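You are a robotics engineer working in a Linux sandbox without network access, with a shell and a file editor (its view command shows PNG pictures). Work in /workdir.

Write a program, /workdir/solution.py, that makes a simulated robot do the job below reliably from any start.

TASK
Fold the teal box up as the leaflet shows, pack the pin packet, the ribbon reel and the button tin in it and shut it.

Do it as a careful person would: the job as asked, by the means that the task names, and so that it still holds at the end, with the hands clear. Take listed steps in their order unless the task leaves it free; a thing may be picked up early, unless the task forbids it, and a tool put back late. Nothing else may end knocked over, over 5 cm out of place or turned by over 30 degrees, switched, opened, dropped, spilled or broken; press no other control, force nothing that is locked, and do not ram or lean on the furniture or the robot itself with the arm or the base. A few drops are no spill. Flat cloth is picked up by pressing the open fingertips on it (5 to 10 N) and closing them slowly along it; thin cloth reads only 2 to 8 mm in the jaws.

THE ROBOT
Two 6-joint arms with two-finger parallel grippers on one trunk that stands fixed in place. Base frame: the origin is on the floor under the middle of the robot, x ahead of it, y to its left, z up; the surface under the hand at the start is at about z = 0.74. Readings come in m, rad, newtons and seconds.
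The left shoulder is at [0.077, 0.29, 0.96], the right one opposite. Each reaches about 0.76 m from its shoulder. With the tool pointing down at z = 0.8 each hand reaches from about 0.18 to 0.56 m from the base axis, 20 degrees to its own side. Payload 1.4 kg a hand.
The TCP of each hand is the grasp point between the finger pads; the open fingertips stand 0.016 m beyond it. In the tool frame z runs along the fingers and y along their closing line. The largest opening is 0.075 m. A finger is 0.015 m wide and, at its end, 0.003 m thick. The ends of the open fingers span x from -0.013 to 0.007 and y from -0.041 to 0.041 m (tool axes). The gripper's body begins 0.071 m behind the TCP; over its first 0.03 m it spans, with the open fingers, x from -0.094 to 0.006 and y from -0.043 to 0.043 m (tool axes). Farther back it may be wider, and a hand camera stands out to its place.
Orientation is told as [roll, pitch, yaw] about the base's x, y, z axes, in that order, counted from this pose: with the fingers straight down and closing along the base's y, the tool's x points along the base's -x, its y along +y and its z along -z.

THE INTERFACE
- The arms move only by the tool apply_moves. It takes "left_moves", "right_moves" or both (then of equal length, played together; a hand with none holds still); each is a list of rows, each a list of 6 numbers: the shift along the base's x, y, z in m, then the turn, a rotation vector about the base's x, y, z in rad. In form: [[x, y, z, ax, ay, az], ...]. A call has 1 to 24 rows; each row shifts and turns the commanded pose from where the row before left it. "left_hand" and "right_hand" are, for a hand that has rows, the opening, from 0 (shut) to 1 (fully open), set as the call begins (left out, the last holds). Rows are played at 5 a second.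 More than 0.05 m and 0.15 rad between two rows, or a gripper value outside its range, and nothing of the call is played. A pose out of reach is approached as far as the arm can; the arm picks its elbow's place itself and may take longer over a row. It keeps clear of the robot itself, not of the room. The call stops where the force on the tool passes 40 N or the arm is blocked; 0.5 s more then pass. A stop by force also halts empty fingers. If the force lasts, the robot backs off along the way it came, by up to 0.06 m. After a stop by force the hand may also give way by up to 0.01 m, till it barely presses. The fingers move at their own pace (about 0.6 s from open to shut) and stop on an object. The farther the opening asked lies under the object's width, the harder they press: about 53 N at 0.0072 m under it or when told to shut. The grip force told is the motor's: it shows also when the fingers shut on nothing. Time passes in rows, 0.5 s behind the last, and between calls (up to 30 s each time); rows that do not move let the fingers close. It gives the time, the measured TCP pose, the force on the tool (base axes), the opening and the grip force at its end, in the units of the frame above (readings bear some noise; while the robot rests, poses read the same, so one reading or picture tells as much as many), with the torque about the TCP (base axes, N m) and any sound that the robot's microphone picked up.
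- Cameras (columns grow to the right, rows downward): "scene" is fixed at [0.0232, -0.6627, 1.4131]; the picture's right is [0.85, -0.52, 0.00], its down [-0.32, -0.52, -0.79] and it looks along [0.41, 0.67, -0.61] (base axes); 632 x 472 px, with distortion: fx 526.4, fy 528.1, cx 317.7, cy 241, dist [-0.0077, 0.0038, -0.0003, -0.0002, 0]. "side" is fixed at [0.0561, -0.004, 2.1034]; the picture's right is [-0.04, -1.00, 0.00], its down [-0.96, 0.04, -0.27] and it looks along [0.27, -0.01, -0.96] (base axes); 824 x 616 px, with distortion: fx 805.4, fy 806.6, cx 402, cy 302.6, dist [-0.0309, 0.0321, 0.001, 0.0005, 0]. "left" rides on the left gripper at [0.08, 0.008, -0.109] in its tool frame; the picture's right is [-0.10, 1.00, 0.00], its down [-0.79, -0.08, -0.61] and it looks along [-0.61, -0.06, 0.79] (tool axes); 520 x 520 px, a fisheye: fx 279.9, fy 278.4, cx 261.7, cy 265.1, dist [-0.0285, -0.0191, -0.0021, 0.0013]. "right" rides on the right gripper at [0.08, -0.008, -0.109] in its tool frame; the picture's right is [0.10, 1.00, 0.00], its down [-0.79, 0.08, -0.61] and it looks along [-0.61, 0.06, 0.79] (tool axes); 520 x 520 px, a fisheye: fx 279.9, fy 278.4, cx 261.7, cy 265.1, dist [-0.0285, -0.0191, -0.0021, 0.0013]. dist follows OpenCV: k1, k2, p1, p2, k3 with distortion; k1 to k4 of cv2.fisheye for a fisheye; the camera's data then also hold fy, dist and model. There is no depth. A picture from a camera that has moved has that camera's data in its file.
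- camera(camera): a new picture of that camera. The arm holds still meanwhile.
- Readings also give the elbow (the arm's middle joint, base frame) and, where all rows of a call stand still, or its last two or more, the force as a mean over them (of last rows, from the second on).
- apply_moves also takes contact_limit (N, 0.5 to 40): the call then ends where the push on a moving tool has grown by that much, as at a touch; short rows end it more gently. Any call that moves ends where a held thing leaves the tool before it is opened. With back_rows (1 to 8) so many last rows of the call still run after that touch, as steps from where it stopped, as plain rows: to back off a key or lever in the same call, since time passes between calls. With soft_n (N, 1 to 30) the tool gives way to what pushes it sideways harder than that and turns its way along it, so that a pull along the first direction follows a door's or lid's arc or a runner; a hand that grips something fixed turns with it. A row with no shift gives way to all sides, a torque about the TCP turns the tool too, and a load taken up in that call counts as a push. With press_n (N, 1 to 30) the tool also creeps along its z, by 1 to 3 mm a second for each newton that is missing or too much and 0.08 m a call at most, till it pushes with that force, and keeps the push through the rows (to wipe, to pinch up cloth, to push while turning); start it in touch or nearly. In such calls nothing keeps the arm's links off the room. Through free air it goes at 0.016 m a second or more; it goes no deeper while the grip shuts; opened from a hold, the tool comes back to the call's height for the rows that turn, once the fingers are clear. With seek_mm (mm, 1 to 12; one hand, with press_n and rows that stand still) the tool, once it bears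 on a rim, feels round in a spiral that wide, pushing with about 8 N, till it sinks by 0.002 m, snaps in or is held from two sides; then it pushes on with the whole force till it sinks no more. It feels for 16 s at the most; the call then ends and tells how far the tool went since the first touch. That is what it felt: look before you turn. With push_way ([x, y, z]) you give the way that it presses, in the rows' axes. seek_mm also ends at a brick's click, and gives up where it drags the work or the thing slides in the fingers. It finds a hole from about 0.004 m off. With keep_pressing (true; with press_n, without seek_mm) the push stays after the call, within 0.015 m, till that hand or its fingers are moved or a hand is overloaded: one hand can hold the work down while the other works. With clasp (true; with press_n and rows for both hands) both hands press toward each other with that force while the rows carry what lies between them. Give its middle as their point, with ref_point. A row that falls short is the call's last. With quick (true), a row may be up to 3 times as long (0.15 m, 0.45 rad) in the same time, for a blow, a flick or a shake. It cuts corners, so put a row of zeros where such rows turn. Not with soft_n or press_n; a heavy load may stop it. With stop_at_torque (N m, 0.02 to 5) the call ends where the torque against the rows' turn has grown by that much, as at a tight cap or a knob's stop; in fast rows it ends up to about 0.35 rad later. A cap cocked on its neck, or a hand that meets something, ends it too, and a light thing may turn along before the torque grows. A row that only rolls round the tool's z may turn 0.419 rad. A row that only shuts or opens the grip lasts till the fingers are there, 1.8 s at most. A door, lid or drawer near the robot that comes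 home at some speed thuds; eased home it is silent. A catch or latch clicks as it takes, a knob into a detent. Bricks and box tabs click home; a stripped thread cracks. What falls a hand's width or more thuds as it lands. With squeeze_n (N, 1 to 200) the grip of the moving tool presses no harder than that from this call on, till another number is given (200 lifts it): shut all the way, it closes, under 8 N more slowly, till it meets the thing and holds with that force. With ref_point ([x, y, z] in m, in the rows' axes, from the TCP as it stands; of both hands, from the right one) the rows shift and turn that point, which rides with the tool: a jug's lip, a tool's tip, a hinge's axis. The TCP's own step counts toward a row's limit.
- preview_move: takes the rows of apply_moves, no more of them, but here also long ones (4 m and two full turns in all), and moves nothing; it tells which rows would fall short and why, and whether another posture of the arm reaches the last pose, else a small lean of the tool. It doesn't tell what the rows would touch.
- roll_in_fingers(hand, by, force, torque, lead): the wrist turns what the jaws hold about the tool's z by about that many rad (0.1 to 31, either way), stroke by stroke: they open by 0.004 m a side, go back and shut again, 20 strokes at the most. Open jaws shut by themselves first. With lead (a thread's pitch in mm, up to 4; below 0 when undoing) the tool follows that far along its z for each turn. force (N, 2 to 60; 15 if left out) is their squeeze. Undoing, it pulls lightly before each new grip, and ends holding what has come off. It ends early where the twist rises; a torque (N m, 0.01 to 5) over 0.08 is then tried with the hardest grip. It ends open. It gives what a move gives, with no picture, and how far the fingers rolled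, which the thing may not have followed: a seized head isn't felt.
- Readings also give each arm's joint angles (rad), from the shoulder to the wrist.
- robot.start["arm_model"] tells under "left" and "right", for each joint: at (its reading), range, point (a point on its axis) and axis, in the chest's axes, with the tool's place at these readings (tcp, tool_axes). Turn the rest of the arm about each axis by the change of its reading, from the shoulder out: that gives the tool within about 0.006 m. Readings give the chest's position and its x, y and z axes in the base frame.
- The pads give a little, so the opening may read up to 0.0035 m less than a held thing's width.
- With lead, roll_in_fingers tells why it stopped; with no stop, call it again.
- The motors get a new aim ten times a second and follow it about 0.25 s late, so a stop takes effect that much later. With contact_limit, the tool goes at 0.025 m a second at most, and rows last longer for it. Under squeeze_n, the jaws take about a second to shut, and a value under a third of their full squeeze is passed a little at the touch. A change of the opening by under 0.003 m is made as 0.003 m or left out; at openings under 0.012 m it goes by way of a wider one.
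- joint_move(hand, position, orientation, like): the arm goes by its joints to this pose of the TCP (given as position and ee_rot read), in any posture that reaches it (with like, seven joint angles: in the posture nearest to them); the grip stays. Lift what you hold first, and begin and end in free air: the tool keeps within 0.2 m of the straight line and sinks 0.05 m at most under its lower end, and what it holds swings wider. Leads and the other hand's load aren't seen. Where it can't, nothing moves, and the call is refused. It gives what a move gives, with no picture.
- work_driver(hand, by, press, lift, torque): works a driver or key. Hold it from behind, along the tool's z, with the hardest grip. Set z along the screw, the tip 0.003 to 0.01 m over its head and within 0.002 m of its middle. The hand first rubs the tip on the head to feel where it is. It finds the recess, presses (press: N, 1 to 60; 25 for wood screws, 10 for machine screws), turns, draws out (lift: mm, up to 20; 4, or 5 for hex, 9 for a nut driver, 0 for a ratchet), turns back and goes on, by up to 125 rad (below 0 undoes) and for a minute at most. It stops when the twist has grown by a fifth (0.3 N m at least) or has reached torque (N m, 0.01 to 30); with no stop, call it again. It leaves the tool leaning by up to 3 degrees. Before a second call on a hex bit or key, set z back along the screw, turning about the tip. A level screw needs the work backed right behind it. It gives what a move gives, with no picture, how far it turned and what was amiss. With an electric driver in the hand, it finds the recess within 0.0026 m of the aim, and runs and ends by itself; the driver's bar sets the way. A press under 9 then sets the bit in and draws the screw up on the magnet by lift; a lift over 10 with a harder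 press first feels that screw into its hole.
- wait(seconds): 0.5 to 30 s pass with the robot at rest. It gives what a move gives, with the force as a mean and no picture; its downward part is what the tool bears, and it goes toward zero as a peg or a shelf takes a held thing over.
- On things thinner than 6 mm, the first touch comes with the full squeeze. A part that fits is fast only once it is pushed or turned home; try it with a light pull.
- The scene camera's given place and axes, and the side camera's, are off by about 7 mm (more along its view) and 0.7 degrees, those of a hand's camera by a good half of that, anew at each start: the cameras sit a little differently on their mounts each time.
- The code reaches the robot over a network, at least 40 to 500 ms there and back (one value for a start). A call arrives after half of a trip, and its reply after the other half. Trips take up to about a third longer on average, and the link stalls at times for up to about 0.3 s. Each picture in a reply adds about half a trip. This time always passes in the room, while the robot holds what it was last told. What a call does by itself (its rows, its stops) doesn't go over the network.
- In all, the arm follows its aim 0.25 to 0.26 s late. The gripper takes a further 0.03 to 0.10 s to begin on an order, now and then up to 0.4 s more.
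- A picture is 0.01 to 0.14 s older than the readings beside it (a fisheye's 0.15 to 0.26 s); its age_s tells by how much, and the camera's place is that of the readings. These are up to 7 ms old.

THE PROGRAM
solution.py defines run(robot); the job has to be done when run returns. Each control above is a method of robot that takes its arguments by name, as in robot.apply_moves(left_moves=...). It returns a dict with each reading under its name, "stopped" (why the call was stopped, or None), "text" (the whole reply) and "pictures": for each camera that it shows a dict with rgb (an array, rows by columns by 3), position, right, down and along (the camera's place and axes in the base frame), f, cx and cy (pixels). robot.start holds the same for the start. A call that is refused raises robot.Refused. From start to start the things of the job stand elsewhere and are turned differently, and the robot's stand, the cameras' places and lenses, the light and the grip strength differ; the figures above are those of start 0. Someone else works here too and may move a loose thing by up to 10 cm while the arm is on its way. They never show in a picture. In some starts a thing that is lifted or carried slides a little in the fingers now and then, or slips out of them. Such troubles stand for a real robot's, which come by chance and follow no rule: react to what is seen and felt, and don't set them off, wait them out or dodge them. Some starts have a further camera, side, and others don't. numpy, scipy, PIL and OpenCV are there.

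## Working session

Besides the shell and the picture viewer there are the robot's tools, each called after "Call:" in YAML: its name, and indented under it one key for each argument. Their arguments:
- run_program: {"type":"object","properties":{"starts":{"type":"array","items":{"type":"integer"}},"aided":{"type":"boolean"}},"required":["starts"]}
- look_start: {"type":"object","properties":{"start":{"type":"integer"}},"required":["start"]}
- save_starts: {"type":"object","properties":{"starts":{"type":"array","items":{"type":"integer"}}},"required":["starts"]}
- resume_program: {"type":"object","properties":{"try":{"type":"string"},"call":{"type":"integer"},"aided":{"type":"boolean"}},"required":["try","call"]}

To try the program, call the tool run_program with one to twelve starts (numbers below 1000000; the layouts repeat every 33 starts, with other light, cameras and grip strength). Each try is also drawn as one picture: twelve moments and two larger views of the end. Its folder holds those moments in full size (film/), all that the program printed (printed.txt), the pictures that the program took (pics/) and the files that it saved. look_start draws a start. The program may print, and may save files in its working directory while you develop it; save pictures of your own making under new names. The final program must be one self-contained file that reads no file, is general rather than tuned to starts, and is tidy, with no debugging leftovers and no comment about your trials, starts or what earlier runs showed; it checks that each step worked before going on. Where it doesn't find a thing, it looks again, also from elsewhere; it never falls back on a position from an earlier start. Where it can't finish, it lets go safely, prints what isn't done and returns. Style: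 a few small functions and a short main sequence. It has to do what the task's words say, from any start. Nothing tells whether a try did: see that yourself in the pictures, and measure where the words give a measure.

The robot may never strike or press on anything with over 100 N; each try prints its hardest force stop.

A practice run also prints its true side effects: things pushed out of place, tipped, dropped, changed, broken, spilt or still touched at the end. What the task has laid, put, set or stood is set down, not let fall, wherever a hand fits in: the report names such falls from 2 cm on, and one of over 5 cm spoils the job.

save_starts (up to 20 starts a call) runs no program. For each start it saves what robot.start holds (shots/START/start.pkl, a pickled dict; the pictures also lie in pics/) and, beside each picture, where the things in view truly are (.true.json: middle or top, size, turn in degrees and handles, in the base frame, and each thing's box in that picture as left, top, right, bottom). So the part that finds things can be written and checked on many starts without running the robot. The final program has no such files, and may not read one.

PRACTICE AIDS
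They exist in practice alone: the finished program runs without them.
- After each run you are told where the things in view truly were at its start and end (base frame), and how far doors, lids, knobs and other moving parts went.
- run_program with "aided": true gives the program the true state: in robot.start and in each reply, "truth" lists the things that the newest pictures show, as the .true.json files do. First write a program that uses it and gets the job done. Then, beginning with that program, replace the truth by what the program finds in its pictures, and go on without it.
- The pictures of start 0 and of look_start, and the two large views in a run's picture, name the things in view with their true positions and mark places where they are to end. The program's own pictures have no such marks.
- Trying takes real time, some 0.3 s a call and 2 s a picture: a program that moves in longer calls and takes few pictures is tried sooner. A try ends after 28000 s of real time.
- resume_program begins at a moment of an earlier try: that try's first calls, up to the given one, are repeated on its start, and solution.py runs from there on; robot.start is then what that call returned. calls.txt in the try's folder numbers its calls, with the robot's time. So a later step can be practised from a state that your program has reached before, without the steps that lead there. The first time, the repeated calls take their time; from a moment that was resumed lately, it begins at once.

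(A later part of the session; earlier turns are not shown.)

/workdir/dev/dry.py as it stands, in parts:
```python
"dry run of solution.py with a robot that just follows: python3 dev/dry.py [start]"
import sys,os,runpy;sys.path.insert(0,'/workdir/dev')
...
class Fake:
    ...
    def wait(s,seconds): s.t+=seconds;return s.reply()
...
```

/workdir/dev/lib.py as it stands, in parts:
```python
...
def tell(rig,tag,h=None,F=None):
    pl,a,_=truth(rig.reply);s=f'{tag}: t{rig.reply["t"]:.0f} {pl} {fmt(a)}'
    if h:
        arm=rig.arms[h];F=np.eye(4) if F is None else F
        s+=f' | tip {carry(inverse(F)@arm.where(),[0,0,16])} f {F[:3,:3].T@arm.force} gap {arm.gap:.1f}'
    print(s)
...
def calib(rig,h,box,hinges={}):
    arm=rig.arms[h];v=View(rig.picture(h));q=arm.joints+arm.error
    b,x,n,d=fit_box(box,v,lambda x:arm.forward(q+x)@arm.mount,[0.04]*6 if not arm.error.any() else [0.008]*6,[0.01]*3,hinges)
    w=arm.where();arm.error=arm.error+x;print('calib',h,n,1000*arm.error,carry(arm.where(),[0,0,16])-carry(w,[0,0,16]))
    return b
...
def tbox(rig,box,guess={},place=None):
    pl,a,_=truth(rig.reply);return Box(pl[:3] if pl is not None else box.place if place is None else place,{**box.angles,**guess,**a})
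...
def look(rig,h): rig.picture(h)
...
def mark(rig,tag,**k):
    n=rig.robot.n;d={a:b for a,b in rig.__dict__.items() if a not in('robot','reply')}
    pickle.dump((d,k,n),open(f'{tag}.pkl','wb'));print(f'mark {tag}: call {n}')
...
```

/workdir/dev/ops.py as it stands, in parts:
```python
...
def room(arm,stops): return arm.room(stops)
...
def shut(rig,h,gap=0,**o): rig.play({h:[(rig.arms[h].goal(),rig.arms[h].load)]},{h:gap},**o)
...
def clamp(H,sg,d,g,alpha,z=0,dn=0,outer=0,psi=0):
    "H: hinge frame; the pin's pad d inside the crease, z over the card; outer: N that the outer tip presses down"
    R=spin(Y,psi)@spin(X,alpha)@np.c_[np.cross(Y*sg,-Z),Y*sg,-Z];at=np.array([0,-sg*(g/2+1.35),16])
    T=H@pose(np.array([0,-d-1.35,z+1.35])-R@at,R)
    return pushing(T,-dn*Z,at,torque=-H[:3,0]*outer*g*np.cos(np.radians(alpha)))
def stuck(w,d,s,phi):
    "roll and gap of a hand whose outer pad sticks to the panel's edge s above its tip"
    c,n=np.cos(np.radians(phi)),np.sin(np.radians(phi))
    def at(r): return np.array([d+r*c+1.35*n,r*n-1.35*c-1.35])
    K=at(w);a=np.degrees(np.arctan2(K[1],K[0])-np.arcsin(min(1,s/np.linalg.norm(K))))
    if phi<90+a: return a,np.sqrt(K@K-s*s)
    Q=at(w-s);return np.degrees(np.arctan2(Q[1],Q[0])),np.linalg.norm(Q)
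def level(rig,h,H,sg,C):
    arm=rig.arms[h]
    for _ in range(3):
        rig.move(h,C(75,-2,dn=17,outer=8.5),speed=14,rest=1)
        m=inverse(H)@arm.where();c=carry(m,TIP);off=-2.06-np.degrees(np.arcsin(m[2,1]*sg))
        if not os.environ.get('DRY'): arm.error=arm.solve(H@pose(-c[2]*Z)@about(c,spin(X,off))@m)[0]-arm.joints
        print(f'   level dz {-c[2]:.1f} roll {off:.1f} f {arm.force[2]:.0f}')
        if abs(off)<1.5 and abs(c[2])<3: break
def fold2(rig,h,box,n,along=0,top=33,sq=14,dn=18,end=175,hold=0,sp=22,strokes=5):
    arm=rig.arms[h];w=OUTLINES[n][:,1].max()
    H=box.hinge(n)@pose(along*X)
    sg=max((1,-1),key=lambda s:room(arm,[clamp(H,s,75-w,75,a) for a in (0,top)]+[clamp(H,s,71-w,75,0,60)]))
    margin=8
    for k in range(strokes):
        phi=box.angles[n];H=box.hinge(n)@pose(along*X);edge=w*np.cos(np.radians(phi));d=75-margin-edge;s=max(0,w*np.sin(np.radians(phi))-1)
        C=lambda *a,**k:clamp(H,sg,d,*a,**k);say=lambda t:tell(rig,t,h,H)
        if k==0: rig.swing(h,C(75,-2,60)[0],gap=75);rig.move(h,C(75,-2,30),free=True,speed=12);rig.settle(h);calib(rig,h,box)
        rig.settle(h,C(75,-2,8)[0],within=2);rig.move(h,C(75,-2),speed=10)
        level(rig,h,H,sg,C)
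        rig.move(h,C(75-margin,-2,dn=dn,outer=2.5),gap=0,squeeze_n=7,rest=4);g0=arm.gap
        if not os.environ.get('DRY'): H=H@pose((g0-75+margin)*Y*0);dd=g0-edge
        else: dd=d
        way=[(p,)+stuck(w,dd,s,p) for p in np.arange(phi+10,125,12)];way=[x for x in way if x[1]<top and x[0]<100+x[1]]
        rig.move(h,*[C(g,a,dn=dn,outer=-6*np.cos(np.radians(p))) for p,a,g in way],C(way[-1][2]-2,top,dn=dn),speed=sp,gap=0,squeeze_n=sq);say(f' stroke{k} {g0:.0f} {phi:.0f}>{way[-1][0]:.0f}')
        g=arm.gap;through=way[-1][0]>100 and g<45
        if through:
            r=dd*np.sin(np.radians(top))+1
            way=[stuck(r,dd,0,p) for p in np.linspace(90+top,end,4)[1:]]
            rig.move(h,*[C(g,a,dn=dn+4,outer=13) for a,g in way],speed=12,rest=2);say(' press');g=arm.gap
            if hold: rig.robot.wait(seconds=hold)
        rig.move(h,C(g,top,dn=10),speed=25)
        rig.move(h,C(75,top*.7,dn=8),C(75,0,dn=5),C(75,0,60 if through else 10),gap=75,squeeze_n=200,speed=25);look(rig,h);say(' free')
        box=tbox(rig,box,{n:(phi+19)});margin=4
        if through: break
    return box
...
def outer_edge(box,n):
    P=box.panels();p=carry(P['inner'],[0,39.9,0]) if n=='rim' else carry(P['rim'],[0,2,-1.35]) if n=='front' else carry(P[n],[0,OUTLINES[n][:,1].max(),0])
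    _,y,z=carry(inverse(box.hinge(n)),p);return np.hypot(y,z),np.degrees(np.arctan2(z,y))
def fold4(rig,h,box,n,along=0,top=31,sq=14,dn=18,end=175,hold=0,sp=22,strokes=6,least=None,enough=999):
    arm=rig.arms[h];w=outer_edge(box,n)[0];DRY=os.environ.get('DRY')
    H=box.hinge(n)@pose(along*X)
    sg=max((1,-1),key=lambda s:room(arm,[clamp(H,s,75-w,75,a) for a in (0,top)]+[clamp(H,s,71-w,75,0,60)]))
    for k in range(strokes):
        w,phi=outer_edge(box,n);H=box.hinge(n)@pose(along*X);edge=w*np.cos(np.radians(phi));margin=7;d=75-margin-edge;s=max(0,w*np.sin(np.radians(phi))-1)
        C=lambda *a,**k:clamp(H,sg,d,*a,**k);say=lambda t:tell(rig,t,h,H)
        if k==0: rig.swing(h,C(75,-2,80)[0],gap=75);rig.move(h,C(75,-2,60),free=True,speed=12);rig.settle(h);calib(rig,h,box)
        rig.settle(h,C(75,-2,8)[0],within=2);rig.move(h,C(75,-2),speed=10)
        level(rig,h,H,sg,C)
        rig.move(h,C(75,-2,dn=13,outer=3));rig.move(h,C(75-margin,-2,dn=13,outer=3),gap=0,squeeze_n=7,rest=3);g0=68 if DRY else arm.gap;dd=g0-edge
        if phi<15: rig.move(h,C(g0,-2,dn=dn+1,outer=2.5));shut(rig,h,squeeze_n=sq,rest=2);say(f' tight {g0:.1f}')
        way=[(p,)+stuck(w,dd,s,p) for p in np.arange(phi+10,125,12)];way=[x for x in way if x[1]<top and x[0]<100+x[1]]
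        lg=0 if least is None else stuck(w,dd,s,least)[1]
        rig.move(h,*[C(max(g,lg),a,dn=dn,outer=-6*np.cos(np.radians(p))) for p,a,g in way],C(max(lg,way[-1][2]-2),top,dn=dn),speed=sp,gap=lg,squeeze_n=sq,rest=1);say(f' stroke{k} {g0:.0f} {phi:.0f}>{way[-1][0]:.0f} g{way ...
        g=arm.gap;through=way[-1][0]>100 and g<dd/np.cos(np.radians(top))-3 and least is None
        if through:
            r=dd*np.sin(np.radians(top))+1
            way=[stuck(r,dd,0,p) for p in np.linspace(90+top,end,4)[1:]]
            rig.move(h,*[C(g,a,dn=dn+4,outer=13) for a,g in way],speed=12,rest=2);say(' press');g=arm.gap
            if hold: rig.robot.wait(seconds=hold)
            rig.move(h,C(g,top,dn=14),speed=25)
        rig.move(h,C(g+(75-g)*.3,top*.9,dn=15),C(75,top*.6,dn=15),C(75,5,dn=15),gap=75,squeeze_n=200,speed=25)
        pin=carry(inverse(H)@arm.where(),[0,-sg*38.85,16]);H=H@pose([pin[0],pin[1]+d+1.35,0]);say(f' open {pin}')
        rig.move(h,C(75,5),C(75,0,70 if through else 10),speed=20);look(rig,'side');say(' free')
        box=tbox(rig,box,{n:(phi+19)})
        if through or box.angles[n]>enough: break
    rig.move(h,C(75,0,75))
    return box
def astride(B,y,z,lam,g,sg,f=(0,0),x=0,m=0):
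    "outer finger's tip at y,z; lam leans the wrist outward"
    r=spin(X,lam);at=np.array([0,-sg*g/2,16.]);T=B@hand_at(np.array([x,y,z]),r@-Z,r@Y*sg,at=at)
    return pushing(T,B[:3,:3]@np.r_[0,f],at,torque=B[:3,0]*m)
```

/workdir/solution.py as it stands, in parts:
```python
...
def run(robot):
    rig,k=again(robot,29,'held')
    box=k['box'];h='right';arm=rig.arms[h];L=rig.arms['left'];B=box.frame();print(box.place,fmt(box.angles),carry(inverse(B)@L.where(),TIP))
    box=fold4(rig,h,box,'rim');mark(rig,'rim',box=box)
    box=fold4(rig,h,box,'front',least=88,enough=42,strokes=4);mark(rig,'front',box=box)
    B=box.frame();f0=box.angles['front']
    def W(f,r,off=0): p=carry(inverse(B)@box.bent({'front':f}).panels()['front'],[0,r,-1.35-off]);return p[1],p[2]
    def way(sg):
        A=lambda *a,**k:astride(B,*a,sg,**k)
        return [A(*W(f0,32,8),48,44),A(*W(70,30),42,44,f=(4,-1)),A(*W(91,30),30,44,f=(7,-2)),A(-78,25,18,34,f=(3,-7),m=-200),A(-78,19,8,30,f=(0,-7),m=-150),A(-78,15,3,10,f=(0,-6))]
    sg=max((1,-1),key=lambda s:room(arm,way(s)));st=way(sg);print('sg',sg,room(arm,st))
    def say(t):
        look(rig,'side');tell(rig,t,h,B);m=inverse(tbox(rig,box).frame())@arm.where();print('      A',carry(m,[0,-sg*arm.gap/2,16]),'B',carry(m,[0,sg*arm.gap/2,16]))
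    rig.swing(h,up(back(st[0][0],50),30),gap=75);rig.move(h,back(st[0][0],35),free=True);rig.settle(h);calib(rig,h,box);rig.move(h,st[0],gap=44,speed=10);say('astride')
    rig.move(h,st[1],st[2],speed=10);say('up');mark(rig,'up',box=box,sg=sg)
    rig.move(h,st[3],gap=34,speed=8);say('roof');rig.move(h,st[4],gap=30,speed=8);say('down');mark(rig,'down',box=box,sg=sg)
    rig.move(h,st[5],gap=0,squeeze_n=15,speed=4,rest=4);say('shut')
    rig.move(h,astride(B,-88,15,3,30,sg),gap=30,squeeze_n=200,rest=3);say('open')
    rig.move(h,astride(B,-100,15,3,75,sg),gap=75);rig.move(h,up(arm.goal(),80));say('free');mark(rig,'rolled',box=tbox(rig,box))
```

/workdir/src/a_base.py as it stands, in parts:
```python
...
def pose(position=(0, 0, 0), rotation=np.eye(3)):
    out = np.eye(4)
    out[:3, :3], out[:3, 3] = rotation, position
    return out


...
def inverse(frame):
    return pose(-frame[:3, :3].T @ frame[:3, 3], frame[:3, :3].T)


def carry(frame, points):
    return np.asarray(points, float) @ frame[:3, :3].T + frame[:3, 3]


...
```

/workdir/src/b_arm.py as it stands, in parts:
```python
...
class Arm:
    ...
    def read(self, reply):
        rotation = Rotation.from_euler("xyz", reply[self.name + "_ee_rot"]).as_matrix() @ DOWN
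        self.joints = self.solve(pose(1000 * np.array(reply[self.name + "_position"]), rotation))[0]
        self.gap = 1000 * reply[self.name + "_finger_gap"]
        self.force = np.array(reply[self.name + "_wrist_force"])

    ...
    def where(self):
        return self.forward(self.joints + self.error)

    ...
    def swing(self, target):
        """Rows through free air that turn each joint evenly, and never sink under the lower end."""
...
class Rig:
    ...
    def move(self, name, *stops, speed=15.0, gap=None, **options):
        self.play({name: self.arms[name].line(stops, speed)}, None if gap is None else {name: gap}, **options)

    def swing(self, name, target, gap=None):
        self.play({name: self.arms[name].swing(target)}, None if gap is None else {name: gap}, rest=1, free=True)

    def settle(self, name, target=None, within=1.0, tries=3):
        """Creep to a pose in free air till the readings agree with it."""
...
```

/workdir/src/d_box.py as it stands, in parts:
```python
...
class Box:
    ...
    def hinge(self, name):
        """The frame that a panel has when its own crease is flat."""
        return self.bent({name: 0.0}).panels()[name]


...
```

```bash
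cd /workdir && cut -c1-170 runs/058_start26/printed.txt | head -48; cut -c1-170 runs/041_start26/printed.txt | head -20
```

```text
[ 387. -323.  -33.] LS83 LF89 LB79 RS82 RF77 RB80 [-10.6 268.1   1.3]
calib right 87 [-16.4 -18.    9.8 -26.7 -19.8   5.6] [ 2.5 -2.7  2.4]
   level dz -0.9 roll 0.2 f 21
 tight 62.1: t322 [ 387. -323.  -34.  742.    0.] LS83 LF89 RS82 RF77 | tip [ 0.9 13.6  0.3] f [ 3.2  1.7 14.2] gap 61.9
 stroke0 62 0>34 g60 least 0: t324 [ 387. -323.  -33.  741.    0.] LS83 LF89 RS92 RF99 | tip [ 4.8  1.2 16. ] f [ 5.1  3.  21.5] gap 39.4
 open [  6.  -17.6   1.8]: t326 [ 387. -323.  -33.  741.    0.] LS83 LF89 RS82 RF77 | tip [ 0.1 15.8  6.2] f [-1.2  0.8 12.6] gap 74.7
 free: t328 [ 387. -323.  -33.  742.    0.] LS83 LF89 RF77 | tip [ 1.8 18.9 10.4] f [-1.3  0.1 -0.2] gap 75.0
   level dz -1.0 roll 0.3 f 21
 tight 60.6: t338 [ 387. -323.  -33.  742.    0.] LS83 LF89 RS82 RF77 | tip [ 0.3 14.5 -0.1] f [-0.1  2.4 12.6] gap 60.0
 stroke1 61 0>34 g58 least 0: t340 [ 388. -324.  -33.  741.    0.] LS83 LF89 RS92 RF93 | tip [ 4.9  4.6 16. ] f [ 5.9  4.  20.2] gap 40.0
 open [  5.5 -13.3   1. ]: t342 [ 388. -324.  -33.  742.    0.] LS83 LF89 RF77 | tip [ 0.4 15.8  6.1] f [-0.8  1.1 14.4] gap 74.5
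 free: t344 [ 388. -324.  -33.  742.    0.] LS83 LF89 RF77 | tip [ 2.4 19.6 10.3] f [-1.7  0.3  0. ] gap 74.8
   level dz 0.5 roll -0.9 f 21
 tight 64.3: t355 [ 388. -324.  -33.  742.    0.] Rim2 LS83 LF89 RS82 RF77 | tip [-0.1 14.2  0.3] f [ 1.2  3.4 20.5] gap 62.1
 stroke2 64 0>34 g62 least 0: t358 [ 389. -325.  -33.  741.    0.] LS83 LF89 RS92 RF93 | tip [ 4.   2.7 14.1] f [ 5.2 -0.8 20.3] gap 34.9
 open [  4.3 -13.3   1.8]: t360 [ 389. -325.  -33.  742.    0.] LS83 LF89 RF77 | tip [ 0.4 15.8  6.7] f [-1.4  0.4 13.6] gap 74.7
 free: t361 [ 389. -325.  -33.  742.    0.] LS83 LF89 RF77 | tip [ 2.8 17.6 10.5] f [-1.5 -1.1 -1.4] gap 75.0
   level dz -0.2 roll -0.2 f 21
 tight 64.7: t373 [ 389. -325.  -33.  741.    0.] LS83 LF88 RS82 RF77 | tip [ 2.6 13.2  0.1] f [ 1.6  1.6 18.3] gap 64.6
 stroke3 65 0>34 g62 least 0: t376 [ 389. -326.  -33.  741.    0.] Rim3 LS83 LF88 RS92 RF94 | tip [ 5.9  2.  13.1] f [ 5.8  1.6 19.4] gap 35.7
 open [  6.8 -14.5   1.5]: t377 [ 390. -326.  -33.  742.    0.] Rim3 LS83 LF88 RF77 | tip [ 0.4 15.8  6.2] f [-0.2  0.5 13.3] gap 74.6
 free: t379 [ 390. -326.  -33.  742.    0.] Rim3 LS83 LF88 RF77 | tip [ 1.1 18.4 12.4] f [-0.7 -0.2 -1.2] gap 74.9
   level dz 0.2 roll -0.1 f 19
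 tight 66.4: t392 [ 390. -326.  -33.  741.    0.] Rim4 LS83 LF88 RS82 RF77 | tip [ 0.1 12.4  0. ] f [ 1.7  1.8 21.8] gap 66.2
 stroke4 66 2>36 g63 least 0: t395 [ 390. -327.  -33.  741.    0.] Rim7 LS83 LF88 RS92 RF102 | tip [ 3.8  2.6 16.2] f [ 6.5  2.4 20.2] gap 47.4
 open [  3.7 -17.2   2. ]: t396 [ 390. -327.  -33.  741.    0.] Rim7 LS83 LF88 RS82 RF77 | tip [ 0.5 15.8  6.4] f [-1.9  1.1 14. ] gap 74.7
 free: t398 [ 390. -327.  -33.  742.    0.] Rim7 LS83 LF88 RF77 | tip [ 3.2 17.6  9.4] f [-0.4  0.4 -0.5] gap 75.0
   level dz -0.3 roll 0.1 f 21
 tight 65.1: t410 [ 390. -327.  -33.  741.    0.] Rim7 LS83 LF88 RS82 RF77 | tip [-0.6 12.2 -0.3] f [ 0.4  2.2 17.6] gap 64.7
 stroke5 65 6>40 g62 least 0: t413 [ 390. -327.  -33.  741.    0.] Rim7 LS83 LF88 RS92 RF94 | tip [ 4.6  6.5 17.5] f [ 5.5  4.3 19. ] gap 47.1
 open [  4.5 -14.9   1.6]: t414 [ 390. -327.  -33.  742.    0.] Rim7 LS83 LF88 RF77 | tip [ 0.4 15.6  6.5] f [-1.2  0.8 12.9] gap 74.2
 free: t416 [ 390. -327.  -33.  742.    0.] Rim7 LS83 LF88 RF77 | tip [-0.2 16.8 12. ] f [-1.5 -0.8 -0.9] gap 74.6
mark rim: call 170
calib right 111 [-25.3 -21.6  15.9 -28.  -31.4   1.9] [-1.9  0.1  1.8]
   level dz -3.5 roll -0.7 f 23
   level dz -0.6 roll -0.7 f 9
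 tight 56.0: t439 [ 390. -327.  -33.  741.    0.] Rim6 LS83 LF88 RS82 RF77 | tip [-2.1  4.5 -0.7] f [ 0.5 -2.3 17.5] gap 23.1
 stroke0 56 -1>33 g54 least 46: t441 [ 390. -327.  -33.  741.    0.] Rim6 LS83 LF88 RS82 RF77 | tip [-2.4  8.9 11.5] f [ 0.6  3.5 15.5] gap 45.4
 open [ -2.  -11.2  -0.4]: t442 [ 390. -327.  -33.  741.    0.] Rim6 LS83 LF88 RS82 RF77 | tip [ 0.6 14.3  5.4] f [-2.1  0.2 13.3] gap 74.6
 free: t444 [ 390. -327.  -33.  742.    0.] Rim6 LS83 LF88 RS82 RF77 | tip [-1.3 17.7  9.3] f [-0.9 -0.6  0. ] gap 75.0
   level dz 0.9 roll -0.6 f 20
 tight 59.1: t456 [ 390. -327.  -33.  741.    0.] Rim6 LS83 LF88 RS82 RF77 | tip [ 1.6  4.5 -0. ] f [ 0.5 -0.2 17.8] gap 33.1
 stroke1 59 -1>33 g57 least 47: t459 [ 390. -328.  -33.  741.    0.] Rim6 LS83 LF88 RS82 RF77 | tip [ 1.9  6.7 12. ] f [ 1.4  2.5 16.5] gap 45.8
 open [  1.8 -13.2   0.6]: t460 [ 390. -328.  -33.  741.    0.] Rim6 LS83 LF88 RS82 RF77 | tip [ 0.5 14.4  5.9] f [-1.9 -0.3 13.7] gap 74.5
 free: t462 [ 390. -328.  -33.  742.    0.] Rim6 LS83 LF88 RS82 RF77 | tip [-2.5 14.6 13. ] f [-1.8 -1.2  0.8] gap 74.8
   level dz 0.1 roll 0.2 f 20
 tight 66.3: t473 [ 390. -328.  -33.  741.    0.] Rim6 LS83 LF88 RS82 RF77 | tip [-0.3 11.5  0. ] f [-0.  -0.7 19.3] gap 54.0
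 stroke2 66 -1>45 g62 least 50: t476 [ 390. -328.  -33.  741.    0.] Rim6 LS83 LF88 RS82 RF77 | tip [-0.4  5.9 12.8] f [ 1.7  2.1 16.8] gap 48.4
right side [ 429. -182.  -87.]
calib right 131 [ -8.4 -33.5  50.6 -56.9 -18.8  10.8] [1.6 0.8 1.3]
 down: t16 [ 429. -182.  -87.  741.    0.]  | tip [-30.1   1.3   1.6] f [-1.  -1.2 15.9] gap 74.7
 shut: t18 [ 429. -185.  -87.  741.    0.]  | tip [-32.1   1.3   1.8] f [ 1.4 -1.1 15.1] gap 67.7
   grip 10.8
 roll6: t20 [ 429. -185.  -87.  741.    0.] RS13 | tip [-31.8   2.4   7.3] f [ 1.6 -1.9 10.5] gap 67.1
 roll14: t22 [ 430. -188.  -86.  741.    0.]  | tip [-35.3   2.2  11. ] f [-0.2 -1.  12.9] gap 53.7
 roll24: t23 [ 430. -193.  -86.  741.    0.]  | tip [-43.4   3.4  11. ] f [ 0.5 -0.9 10.4] gap 27.1
 roll35: t25 [ 430. -198.  -85.  741.    0.]  | tip [-51.1   4.1   5.8] f [ 0.7 -1.6  7.7] gap 0.0
 free: t30 [ 428. -181.  -87.  741.    0.]  | tip [-32.2   2.1  64.6] f [-0.  -0.4 -0.6] gap 74.7
```

View /workdir/runs/058_start26/film.png

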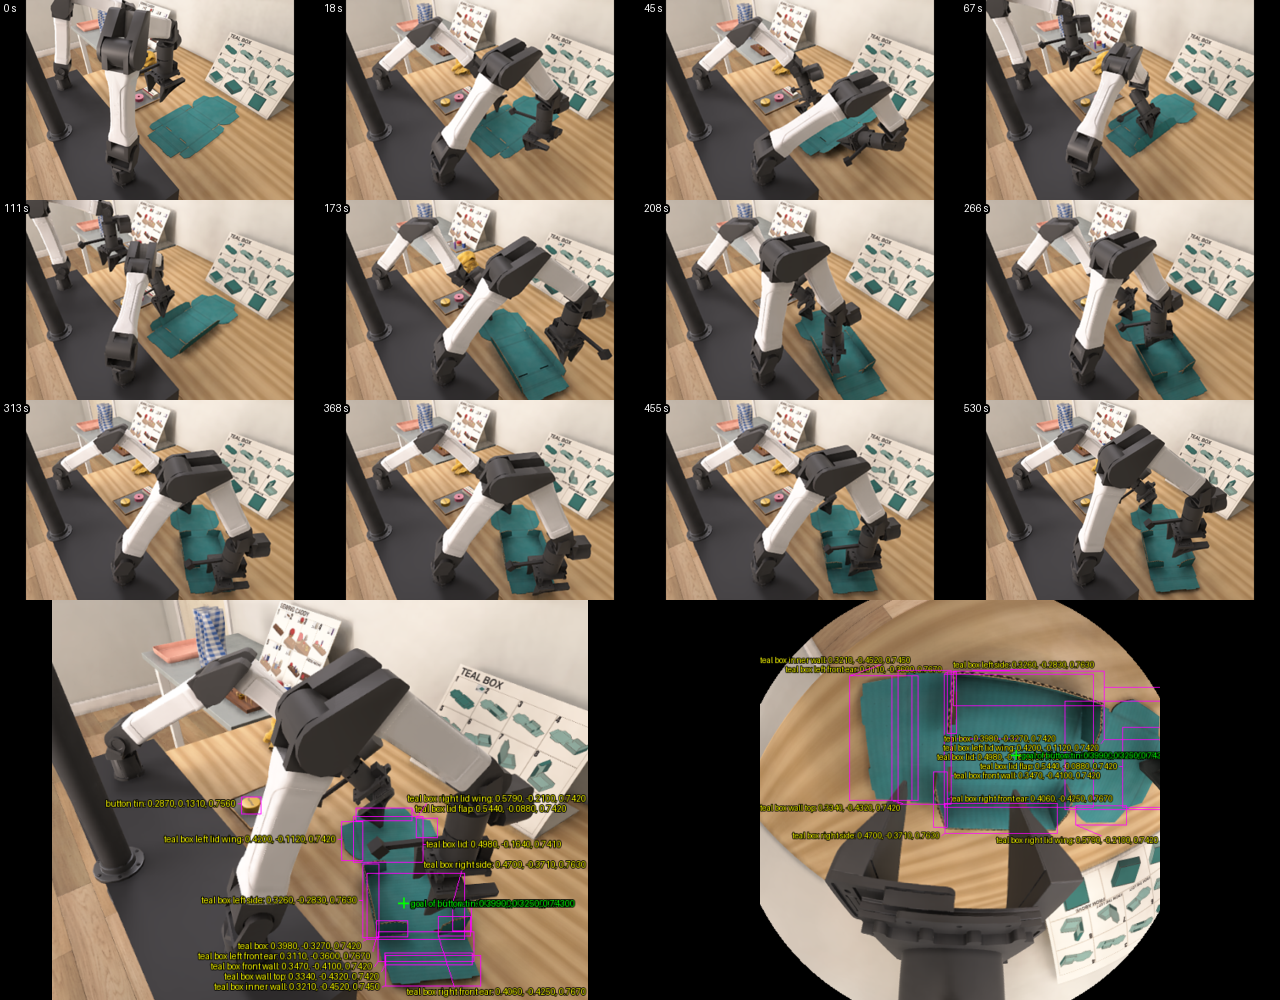

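```bash
cd /workdir && python3 - <<'EOF'
s=open('dev/ops.py').read()
a,b=s.split('def fold4')
b=b.replace("    for k in range(strokes):\n        w,phi","    if n in('rim','front'): along=-sg*16\n    for k in range(strokes):\n        w,phi",1)
open('dev/ops.py','w').write(a+'def fold4'+b)
s=open('solution.py').read()
s=s.replace("mark(rig,'rim',box=box)\n","mark(rig,'rim',box=box)\n    if box.angles['rim']<40: return\n").replace("mark(rig,'front',box=box)\n","mark(rig,'front',box=box)\n    if box.angles['front']<30: return\n")
open('solution.py','w').write(s)
EOF
python3 dev/dry.py 2>&1 | grep -av '^ *File\|\^\^\|level\|open \|      A\|free\|stroke\|tight' | tail -12
```

```text
[ 387. -323.  -33.] LS83 LF89 LB79 RS82 RF77 RB80 [-10.6 268.1   1.3]
[93] 
 press: t66 room 0.37 arms 151 table 46
sg 1 0.03268764289896268
astride: t117 room 0.00 arms 210 table 40
up: t119 room 0.07 arms 235 table 47
roof: t121 room 0.29 arms 218 table 79
down: t123 room 0.37 arms 202 table 81
shut: t125 room 0.43 arms 203 table 80
open: t127 room 0.43 arms 204 table 80
```

Call:
resume_program:
  try: "029_start26"
  call: 92
  aided: true

```text
start 26: the program ran to its end; ended at 412 s after 73 calls; force stops 0; side effects: notions lid is still touched; picture: runs/059_start26/film.png
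truly, at the start (base frame, m): teal box middle [0.429, -0.182, 0.741], turned -87.0 degrees; pin packet middle [0.438, 0.128, 0.756], turned -87.0 degrees; teal box inside top [0.431, -0.182, 0.743], turned -87.0 degrees; ribbon reel middle [0.363, 0.122, 0.756], turned 90.0 degrees; button tin middle [0.287, 0.131, 0.756], turned -98.0 degrees; teal box left front ear middle [0.323, -0.085, 0.741], turned to -0.0 degrees (shut 90.0, open 0.0); goods tray middle [0.363, 0.127, 0.745], turned -90.0 degrees; teal box wall top middle [0.306, -0.189, 0.741], turned to -0.0 degrees (shut 90.0, open 0.0); teal box front wall middle [0.331, -0.188, 0.741], turned to -0.0 degrees (shut 90.0, open 0.0); teal box inner wall middle [0.282, -0.191, 0.741], turned to 0.0 degrees (shut 90.0, open 0.0); teal box left side middle [0.423, -0.079, 0.741], turned to 0.0 degrees (shut 90.0, open 0.0); teal box right front ear middle [0.335, -0.291, 0.741], turned to -0.0 degrees (shut 90.0, open 0.0); teal box right side middle [0.435, -0.285, 0.741], turned to 0.0 degrees (shut 90.0, open 0.0); teal box left back ear middle [0.521, -0.074, 0.741], turned to 0.0 degrees (shut 90.0, open 0.0); teal box back wall middle [0.527, -0.177, 0.741], turned to -0.0 degrees (shut 90.0, open 0.0); teal box right back ear middle [0.533, -0.28, 0.741], turned to 0.0 degrees (shut 90.0, open 0.0)
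truly, at the end (base frame, m): teal box middle [0.387, -0.323, 0.742], turned -34.0 degrees; teal box inside top [0.388, -0.322, 0.743], turned -34.0 degrees; ribbon reel middle [0.363, 0.122, 0.756], turned 90.0 degrees; button tin middle [0.287, 0.131, 0.756], turned -98.0 degrees; teal box lid flap middle [0.542, -0.09, 0.742], turned to 1.3 degrees (shut 90.0, open 0.0); teal box inner wall middle [0.309, -0.441, 0.76], turned to 3.6 degrees (shut 90.0, open 0.0); teal box lid middle [0.493, -0.164, 0.741], turned to 0.0 degrees (shut 90.0, open 0.0); teal box wall top middle [0.319, -0.425, 0.744], turned to 38.9 degrees (shut 90.0, open 0.0); teal box left lid wing middle [0.417, -0.11, 0.742], turned to 1.1 degrees (shut 90.0, open 0.0); teal box left front ear middle [0.298, -0.353, 0.766], turned to 88.5 degrees (shut 90.0, open 0.0); teal box front wall middle [0.333, -0.405, 0.742], turned to -0.0 degrees (shut 90.0, open 0.0); teal box right front ear middle [0.391, -0.423, 0.766], turned to 75.0 degrees (shut 90.0, open 0.0); teal box right lid wing middle [0.572, -0.213, 0.741], turned to 0.1 degrees (shut 90.0, open 0.0); teal box back wall middle [0.441, -0.242, 0.741], turned to -0.0 degrees (shut 90.0, open 0.0); teal box left side middle [0.317, -0.277, 0.763], turned to 82.9 degrees (shut 90.0, open 0.0); teal box right side middle [0.457, -0.37, 0.763], turned to 82.2 degrees (shut 90.0, open 0.0)
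truly, parts that move: teal box left front ear turns from 90 (shut) to 0 (open) degrees: -0 at the start, -0 to 88.6 on the way, 88.5 at the end; teal box wall top turns from 90 (shut) to 0 (open) degrees: -0 at the start, -0 to 77.5 on the way, 38.9 at the end; teal box front wall turns from 90 (shut) to 0 (open) degrees: -0 at the start, -0.4 to 0.6 on the way, -0 at the end; teal box inner wall turns from 90 (shut) to 0 (open) degrees: 0 at the start, 0 to 15 on the way, 3.6 at the end; teal box left side turns from 90 (shut) to 0 (open) degrees: 0 at the start, 0 to 82.9 on the way, 82.9 at the end; teal box right front ear turns from 90 (shut) to 0 (open) degrees: -0 at the start, -0 to 76.7 on the way, 75 at the end; teal box right side turns from 90 (shut) to 0 (open) degrees: 0 at the start, 0 to 82.3 on the way, 82.2 at the end; teal box left back ear turns from 90 (shut) to 0 (open) degrees: 0 at the start, 0 to 0 on the way, 0 at the end
77 | tip [-0.  18.7 11.1] f [-2.2  0.2 -0. ] gap 75.0
   level dz -0.7 roll -0.3 f 20
 tight 58.5: t338 [ 387. -323.  -34.  742.    0.] Rim11 LS83 LF89 RF77 | tip [ 1.  14.5  1. ] f [ 0.2  0.3 17.5] gap 56.4
 stroke1 58 10>44 g55 least 0: t340 [ 387. -323.  -34.  742.    0.] Rim36 In14 LS83 LF89 RS82 RF75 | tip [-0.3 14.6 15.8] f [ 1.2  3.1 16.8] gap 42.5
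 open [ 1.  -3.8  1.8]: t342 [ 387. -323.  -34.  742.    0.] Rim12 LS83 LF89 RF75 | tip [ 0.1 14.8  8.6] f [-0.5  2.  13.7] gap 74.5
 free: t344 [ 387. -323.  -34.  742.    0.] Rim12 LS83 LF89 RF75 | tip [ 1.1 18.8 11.7] f [-2.  -0.5 -1. ] gap 75.0
   level dz -0.7 roll -0.4 f 21
 tight 58.4: t357 [ 387. -323.  -34.  742.    0.] Rim14 LS83 LF89 RF75 | tip [-1.1 14.6  1.2] f [ 1.2  1.3 14.1] gap 55.2
 stroke2 58 12>46 g55 least 0: t360 [ 387. -323.  -34.  742.    0.] Rim39 In14 LS83 LF89 RS82 RF75 | tip [-1.7 12.4 15.2] f [-0.4  4.7 13.9] gap 44.5
 open [-1.  -5.1  1.4]: t362 [ 387. -323.  -34.  742.    0.] Rim15 LS83 LF89 RF75 | tip [ 0.3 14.4  8.3] f [-1.3  2.3 13.7] gap 74.5
 free: t363 [ 387. -323.  -34.  742.    0.] Rim15 LS83 LF89 RF75 | tip [ 2.  16.  11.6] f [-0.5  0.2 -1.1] gap 75.0
   level dz 0.3 roll -0.4 f 20
 stroke3 62 15>49 g58 least 0: t376 [ 387. -323.  -34.  742.    0.] Rim47 In15 LS83 LF88 RS82 RF75 | tip [ 0.3  6.4 16. ] f [-0.2  1.5 16.9] gap 49.9
 open [  1.  -10.    1.6]: t378 [ 387. -323.  -34.  742.    0.] Rim19 In2 LS83 LF88 RF75 | tip [ 0.4 14.   7.5] f [-1.   2.4 13.3] gap 74.6
 free: t380 [ 387. -323.  -34.  742.    0.] Rim19 In2 LS83 LF88 RF75 | tip [ 0.  15.1 14.3] f [-1.9  0.9 -0.8] gap 75.0
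   level dz 0.4 roll -0.3 f 20
 stroke4 64 21>67 g55 least 0: t391 [ 387. -323.  -34.  742.    0.] Rim57 In14 LS83 LF88 RS82 RF75 | tip [-0.   4.4 15.7] f [-2.3 -1.5 26.6] gap 47.0
 open [ 0.3 -9.7  1.9]: t393 [ 387. -323.  -34.  742.    0.] Rim26 In2 LS83 LF88 RF75 | tip [ 0.4 12.6  8.1] f [-0.3  2.6 13.1] gap 74.5
 free: t394 [ 387. -323.  -34.  742.    0.] Rim26 In2 LS83 LF88 RF75 | tip [ 0.1 15.1 12.1] f [-1.2  0.3 -0.4] gap 75.0
   level dz -0.5 roll -0.3 f 21
 stroke5 65 28>74 g53 least 0: t406 [ 387. -323.  -34.  741.    0.] Rim78 In15 LS83 LF88 RS82 RF75 | tip [-0.1 -4.1 12.2] f [ 1.5  0.6 15.2] gap 38.9
 open [ -0.3 -19.8   1.4]: t408 [ 387. -323.  -34.  742.    0.] Rim39 In4 LS83 LF88 RF75 | tip [ 0.4 10.5  6.1] f [-1.9  0.9 13. ] gap 74.6
 free: t410 [ 387. -323.  -34.  742.    0.] Rim39 In4 LS83 LF88 RF75 | tip [-1.1 11.6 12.9] f [-1.2  0.  -1.1] gap 74.9
mark rim: call 165
```

```bash
cd /workdir && cut -c1-170 runs/059_start26/printed.txt | grep -v 'level\|open \[' | sed 's/LS8[0-9] LF8[0-9]//; s/ 74[12]\. *0\.\]/]/'
```

```text
[ 387. -323.  -33.]  LB79 RS82 RF77 RB80 [-10.6 268.1   1.3]
calib right 97 [-10.6 -20.   10.1 -24.9 -19.2   8.4] [ 3.1 -1.1  2.9]
 tight 61.6: t321 [ 387. -323.  -34. ]  RF77 | tip [ 0.5 12.3  0.4] f [ 3.3  1.6 14.3] gap 61.2
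 stroke0 62 0>34 g59 least 0: t324 [ 387. -323.  -33. ] Rim31 In14  RS82 RF77 | tip [-1.3  8.5 18.1] f [ 0.2  2.6 15.8] gap 51.9
 free: t327 [ 387. -323.  -34. ] Rim10  RF77 | tip [-0.  18.7 11.1] f [-2.2  0.2 -0. ] gap 75.0
 tight 58.5: t338 [ 387. -323.  -34. ] Rim11  RF77 | tip [ 1.  14.5  1. ] f [ 0.2  0.3 17.5] gap 56.4
 stroke1 58 10>44 g55 least 0: t340 [ 387. -323.  -34. ] Rim36 In14  RS82 RF75 | tip [-0.3 14.6 15.8] f [ 1.2  3.1 16.8] gap 42.5
 free: t344 [ 387. -323.  -34. ] Rim12  RF75 | tip [ 1.1 18.8 11.7] f [-2.  -0.5 -1. ] gap 75.0
 tight 58.4: t357 [ 387. -323.  -34. ] Rim14  RF75 | tip [-1.1 14.6  1.2] f [ 1.2  1.3 14.1] gap 55.2
 stroke2 58 12>46 g55 least 0: t360 [ 387. -323.  -34. ] Rim39 In14  RS82 RF75 | tip [-1.7 12.4 15.2] f [-0.4  4.7 13.9] gap 44.5
 free: t363 [ 387. -323.  -34. ] Rim15  RF75 | tip [ 2.  16.  11.6] f [-0.5  0.2 -1.1] gap 75.0
 stroke3 62 15>49 g58 least 0: t376 [ 387. -323.  -34. ] Rim47 In15  RS82 RF75 | tip [ 0.3  6.4 16. ] f [-0.2  1.5 16.9] gap 49.9
 free: t380 [ 387. -323.  -34. ] Rim19 In2  RF75 | tip [ 0.  15.1 14.3] f [-1.9  0.9 -0.8] gap 75.0
 stroke4 64 21>67 g55 least 0: t391 [ 387. -323.  -34. ] Rim57 In14  RS82 RF75 | tip [-0.   4.4 15.7] f [-2.3 -1.5 26.6] gap 47.0
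 free: t394 [ 387. -323.  -34. ] Rim26 In2  RF75 | tip [ 0.1 15.1 12.1] f [-1.2  0.3 -0.4] gap 75.0
 stroke5 65 28>74 g53 least 0: t406 [ 387. -323.  -34. ] Rim78 In15  RS82 RF75 | tip [-0.1 -4.1 12.2] f [ 1.5  0.6 15.2] gap 38.9
 free: t410 [ 387. -323.  -34. ] Rim39 In4  RF75 | tip [-1.1 11.6 12.9] f [-1.2  0.  -1.1] gap 74.9
mark rim: call 165
```

```bash
cd /workdir && python3 - <<'EOF'
s=open('dev/ops.py').read()
a,b=s.split('def fold4');b='def astride'+b.split('def astride')[1]
new='''def fold4(rig,h,box,n,along=0,top=31,sq=14,dn=18,end=175,hold=0,sp=22,strokes=7,least=None,enough=999,dmax=50):
    arm=rig.arms[h];w=outer_edge(box,n)[0];DRY=os.environ.get('DRY')
    H=box.hinge(n)@pose(along*X)
    sg=max((1,-1),key=lambda s:room(arm,[clamp(H,s,75-w,75,a) for a in (0,top)]+[clamp(H,s,71-w,75,0,60)]))
    if n in('rim','front'): along=-sg*16
    for k in range(strokes):
        w,phi=outer_edge(box,n);H=box.hinge(n)@pose(along*X);edge=w*np.cos(np.radians(phi));d=min(dmax,73.6-edge);s=max(0,w*np.sin(np.radians(phi))-1)
        C=lambda *a,out=0,**k:clamp(H,sg,d-out,*a,**k);say=lambda t:tell(rig,t,h,H)
        if k==0: rig.swing(h,C(75,-2,80,out=8)[0],gap=75);rig.move(h,C(75,-2,60,out=8),free=True,speed=12);rig.settle(h);calib(rig,h,box)
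        rig.settle(h,C(75,-2,8,out=8)[0],within=2);rig.move(h,C(75,-2,out=8),speed=10)
        if phi<15 or k==0: level(rig,h,H,sg,lambda *a,**k:C(*a,out=8,**k))
        rig.move(h,C(75,-5,4,dn=2,outer=2,out=8),C(75,-5,4,dn=2,outer=2,out=-10),C(75,-2,dn=dn+1,outer=2.5,out=-6),speed=12)
        shut(rig,h,squeeze_n=7,rest=2);g0=74 if DRY else arm.gap;dd=g0-edge
        pin=carry(inverse(H)@arm.where(),[0,-sg*(g0/2+1.35),16]);say(f' tight {pin[1]+d+1.35:.1f}')
        if not DRY: H=H@pose([0,pin[1]+d+1.35,0])
        way=[(p,)+stuck(w,dd,s,p) for p in np.arange(phi+10,125,12)];way=[x for x in way if x[1]<top and x[0]<100+x[1]]
        lg=0 if least is None else stuck(w,dd,s,least)[1]
        if phi<15: shut(rig,h,squeeze_n=sq,rest=2)
        rig.move(h,*[C(max(g,lg),a,dn=dn,outer=-6*np.cos(np.radians(p))) for p,a,g in way],C(max(lg,way[-1][2]-2),top,dn=dn),speed=sp,gap=lg,squeeze_n=sq,rest=1);say(f' stroke{k} {g0:.0f} {phi:.0f}>{way[-1][0]:.0f} g{way[-1][2]:.0f} least {lg:.0f}')
        g=arm.gap;through=way[-1][0]>100 and g<dd/np.cos(np.radians(top))-3 and least is None
        if through:
            r=dd*np.sin(np.radians(top))+1
            way=[stuck(r,dd,0,p) for p in np.linspace(90+top,end,4)[1:]]
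            rig.move(h,*[C(g,a,dn=dn+4,outer=13) for a,g in way],speed=12,rest=2);say(' press');g=arm.gap
            if hold: rig.robot.wait(seconds=hold)
            rig.move(h,C(g,top,dn=14),speed=25)
        rig.move(h,C(g+(75-g)*.3,top*.9,dn=15),C(75,top*.6,dn=15),C(75,5,dn=15),gap=75,squeeze_n=200,speed=25)
        pin=carry(inverse(H)@arm.where(),[0,-sg*38.85,16]);H=H@pose([pin[0],pin[1]+d+1.35,0]);say(f' open {pin}')
        rig.move(h,C(75,5),C(75,0,70 if through else 10),speed=20);look(rig,'side');say(' free')
        box=tbox(rig,box,{n:(phi+19)})
        if through or box.angles[n]>enough: break
    rig.move(h,C(75,0,75))
    return box
'''
open('dev/ops.py','w').write(a+new+b)
s=open('solution.py').read()
s=s.replace("fold4(rig,h,box,'rim')","fold4(rig,h,box,'rim',dmax=46)")
open('solution.py','w').write(s)
EOF
cat > dev/show.sh <<'EOF'
#!/bin/bash
# show.sh RUN [start]: the short form of a run's printed.txt
cut -c1-${W:-175} /workdir/runs/$1_start${2:-*}/printed.txt | grep -av "${G:-level\|open \[}" | sed 's/ 74[12]\. *0\.\]/]/; s/  */ /g'
EOF
chmod +x dev/show.sh; python3 dev/dry.py 2>&1 | grep -av '^ *File\|\^\^\|level\|open \|      A\|free\|tight' | tail -22
```

```text
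[ 387. -323.  -33.] LS83 LF89 LB79 RS82 RF77 RB80 [-10.6 268.1   1.3]
[93] 
 stroke0 74 0>46 g68 least 0: t21 room 0.17 arms 178 table 54
 stroke1 74 19>65 g63 least 0: t34 room 0.22 arms 173 table 53
 stroke2 74 38>120 g33 least 0: t47 room 0.24 arms 152 table 45
 press: t50 room 0.36 arms 154 table 45
 stroke0 74 2>48 g68 least 54: t75 room 0.33 arms 137 table 54
 stroke1 74 22>80 g57 least 54: t89 room 0.38 arms 130 table 52
 stroke2 74 42>112 g38 least 54: t102 room 0.40 arms 121 table 51
sg 1 0.053402716941977624
astride: t114 room 0.01 arms 197 table 49
up: t116 room 0.10 arms 235 table 55
roof: t118 room 0.29 arms 218 table 79
down: t120 room 0.37 arms 202 table 81
shut: t122 room 0.43 arms 203 table 80
open: t124 room 0.43 arms 204 table 80
```

Call:
resume_program:
  try: "029_start26"
  call: 92
  aided: true

```text
start 26: the program ran to its end; ended at 458 s after 77 calls; force stops 0; side effects: notions lid is still touched; picture: runs/060_start26/film.png
truly, at the start (base frame, m): teal box middle [0.429, -0.182, 0.741], turned -87.0 degrees; pin packet middle [0.438, 0.128, 0.756], turned -87.0 degrees; teal box inside top [0.431, -0.182, 0.743], turned -87.0 degrees; ribbon reel middle [0.363, 0.122, 0.756], turned 90.0 degrees; button tin middle [0.287, 0.131, 0.756], turned -98.0 degrees; teal box left front ear middle [0.323, -0.085, 0.741], turned to -0.0 degrees (shut 90.0, open 0.0); goods tray middle [0.363, 0.127, 0.745], turned -90.0 degrees; teal box wall top middle [0.306, -0.189, 0.741], turned to -0.0 degrees (shut 90.0, open 0.0); teal box front wall middle [0.331, -0.188, 0.741], turned to -0.0 degrees (shut 90.0, open 0.0); teal box inner wall middle [0.282, -0.191, 0.741], turned to 0.0 degrees (shut 90.0, open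 0.0); teal box left side middle [0.423, -0.079, 0.741], turned to 0.0 degrees (shut 90.0, open 0.0); teal box right front ear middle [0.335, -0.291, 0.741], turned to -0.0 degrees (shut 90.0, open 0.0); teal box right side middle [0.435, -0.285, 0.741], turned to 0.0 degrees (shut 90.0, open 0.0); teal box left back ear middle [0.521, -0.074, 0.741], turned to 0.0 degrees (shut 90.0, open 0.0); teal box back wall middle [0.527, -0.177, 0.741], turned to -0.0 degrees (shut 90.0, open 0.0); teal box right back ear middle [0.533, -0.28, 0.741], turned to 0.0 degrees (shut 90.0, open 0.0)
truly, at the end (base frame, m): teal box middle [0.387, -0.323, 0.742], turned -34.0 degrees; teal box inside top [0.388, -0.322, 0.743], turned -34.0 degrees; ribbon reel middle [0.363, 0.122, 0.756], turned 90.0 degrees; button tin middle [0.287, 0.131, 0.756], turned -98.0 degrees; teal box lid flap middle [0.542, -0.09, 0.742], turned to 1.2 degrees (shut 90.0, open 0.0); teal box lid middle [0.493, -0.164, 0.741], turned to 0.0 degrees (shut 90.0, open 0.0); teal box inner wall middle [0.307, -0.444, 0.754], turned to 0.8 degrees (shut 90.0, open 0.0); teal box wall top middle [0.319, -0.426, 0.743], turned to 25.3 degrees (shut 90.0, open 0.0); teal box left lid wing middle [0.417, -0.11, 0.742], turned to 1.0 degrees (shut 90.0, open 0.0); teal box front wall middle [0.333, -0.405, 0.742], turned to -0.1 degrees (shut 90.0, open 0.0); teal box left front ear middle [0.299, -0.353, 0.766], turned to 88.5 degrees (shut 90.0, open 0.0); teal box right front ear middle [0.392, -0.422, 0.766], turned to 76.6 degrees (shut 90.0, open 0.0); teal box right lid wing middle [0.572, -0.213, 0.741], turned to 0.1 degrees (shut 90.0, open 0.0); teal box back wall middle [0.442, -0.242, 0.741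], turned to -0.0 degrees (shut 90.0, open 0.0); teal box left side middle [0.317, -0.277, 0.763], turned to 82.8 degrees (shut 90.0, open 0.0); teal box left back ear middle [0.38, -0.225, 0.766], turned to 79.3 degrees (shut 90.0, open 0.0)
truly, parts that move: teal box left front ear turns from 90 (shut) to 0 (open) degrees: -0 at the start, -0 to 88.6 on the way, 88.5 at the end; teal box wall top turns from 90 (shut) to 0 (open) degrees: -0 at the start, -0 to 55.9 on the way, 25.3 at the end; teal box front wall turns from 90 (shut) to 0 (open) degrees: -0 at the start, -0.2 to 0.6 on the way, -0.1 at the end; teal box inner wall turns from 90 (shut) to 0 (open) degrees: 0 at the start, -1.1 to 14.1 on the way, 0.8 at the end; teal box left side turns from 90 (shut) to 0 (open) degrees: 0 at the start, 0 to 82.9 on the way, 82.8 at the end; teal box right front ear turns from 90 (shut) to 0 (open) degrees: -0 at the start, -0 to 76.7 on the way, 76.6 at the end; teal box right side turns from 90 (shut) to 0 (open) degrees: 0 at the start, 0 to 82.3 on the way, 82.2 at the end; teal box left back ear turns from 90 (shut) to 0 (open) degrees: 0 at the start, 0 to 79.3 on the way, 79.3 at the end
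51 g68 least 0: t376 [ 387. -323.  -34.  742.    0.] Rim45 In14 LS83 LF88 RS82 RF77 | tip [-2.7  1.8 19.8] f [ 0.7  0.9 17. ] gap 62.1
 open [ -1.7 -18.5   1.6]: t378 [ 387. -323.  -34.  742.    0.] Rim18 LS83 LF88 RF77 | tip [0.8 9.9 6.9] f [-0.9  0.5 11. ] gap 74.8
 free: t380 [ 387. -323.  -34.  742.    0.] Rim18 LS83 LF88 RF77 | tip [ 0.4 12.3 11.5] f [-0.2 -1.2 -0.8] gap 75.0
 tight 14.5: t392 [ 387. -323.  -34.  742.    0.] Rim21 In2 LS83 LF88 RF77 | tip [ 0.2 13.7  1.9] f [ 1.9  2.5 19.7] gap 57.0
 stroke3 57 18>52 g53 least 0: t394 [ 387. -323.  -34.  742.    0.] Rim44 In13 LS83 LF88 RS82 RF77 | tip [-1.4  0.6 15.1] f [ 0.8  3.9 14.3] gap 41.5
 open [ -0.1 -16.9   1.5]: t396 [ 387. -323.  -34.  742.    0.] Rim17 LS83 LF88 RF77 | tip [0.6 7.8 7.1] f [-1.3  2.  13.4] gap 74.6
 free: t398 [ 387. -323.  -34.  742.    0.] Rim17 LS83 LF88 RF77 | tip [ 2.  10.9 11.3] f [-0.1 -0.2 -1.2] gap 75.0
 tight 16.8: t411 [ 387. -323.  -34.  742.    0.] Rim20 In2 LS83 LF88 RF77 | tip [ 1.3 15.1  1.6] f [ 0.6  2.1 19.6] gap 54.8
 stroke4 55 17>51 g51 least 0: t414 [ 387. -323.  -34.  742.    0.] Rim44 In12 LS83 LF88 RS82 RF77 | tip [-0.1 -1.7 15. ] f [ 0.2  2.2 16.4] gap 42.5
 open [  1.1 -19.3   1.6]: t415 [ 387. -323.  -34.  742.    0.] Rim17 LS83 LF88 RF77 | tip [0.3 8.  6.9] f [-0.6  1.7 14.7] gap 74.2
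 free: t417 [ 387. -323.  -34.  742.    0.] Rim17 LS83 LF88 RF77 | tip [-1.5  9.9 12.8] f [-2.   0.1 -1.1] gap 74.7
 tight 0.5: t430 [ 387. -323.  -34.  742.    0.] Rim17 LS83 LF88 RS82 RF77 | tip [0.1 7.4 0. ] f [ 1.2  2.6 21.4] gap 72.1
 stroke5 72 17>63 g62 least 0: t432 [ 387. -323.  -34.  742.    0.] Rim56 In14 LS83 LF88 RS82 RF77 | tip [-1.7 -2.5 18.7] f [ 0.   0.4 20. ] gap 58.1
 open [ -0.5 -18.4   1.6]: t434 [ 387. -323.  -34.  742.    0.] Rim25 LS83 LF88 RF77 | tip [0.4 8.  6.9] f [ 0.1  1.5 13.3] gap 74.7
 free: t436 [ 387. -323.  -34.  742.    0.] Rim25 LS83 LF88 RF77 | tip [ 1.1 10.6 12.3] f [-0.7  0.3 -0.2] gap 75.0
 tight 17.9: t450 [ 387. -323.  -34.  742.    0.] Rim28 In3 LS83 LF88 RF77 | tip [ 0.7 12.8  1.6] f [ 0.7  3.  22.6] gap 53.1
 stroke6 53 26>60 g49 least 0: t452 [ 387. -323.  -34.  742.    0.] Rim54 In12 LS83 LF88 RS82 RF77 | tip [-0.6 -5.2 14.3] f [-0.4  2.2 16.2] gap 39.7
 open [  0.3 -21.5   1.6]: t454 [ 387. -323.  -34.  742.    0.] Rim25 LS83 LF88 RF77 | tip [0.3 5.5 6.7] f [-0.7  1.1 12.4] gap 74.2
 free: t456 [ 387. -323.  -34.  742.    0.] Rim25 LS83 LF88 RF77 | tip [-1.2  4.7 13.7] f [-0.1 -0.6 -0.5] gap 74.7
mark rim: call 169
```

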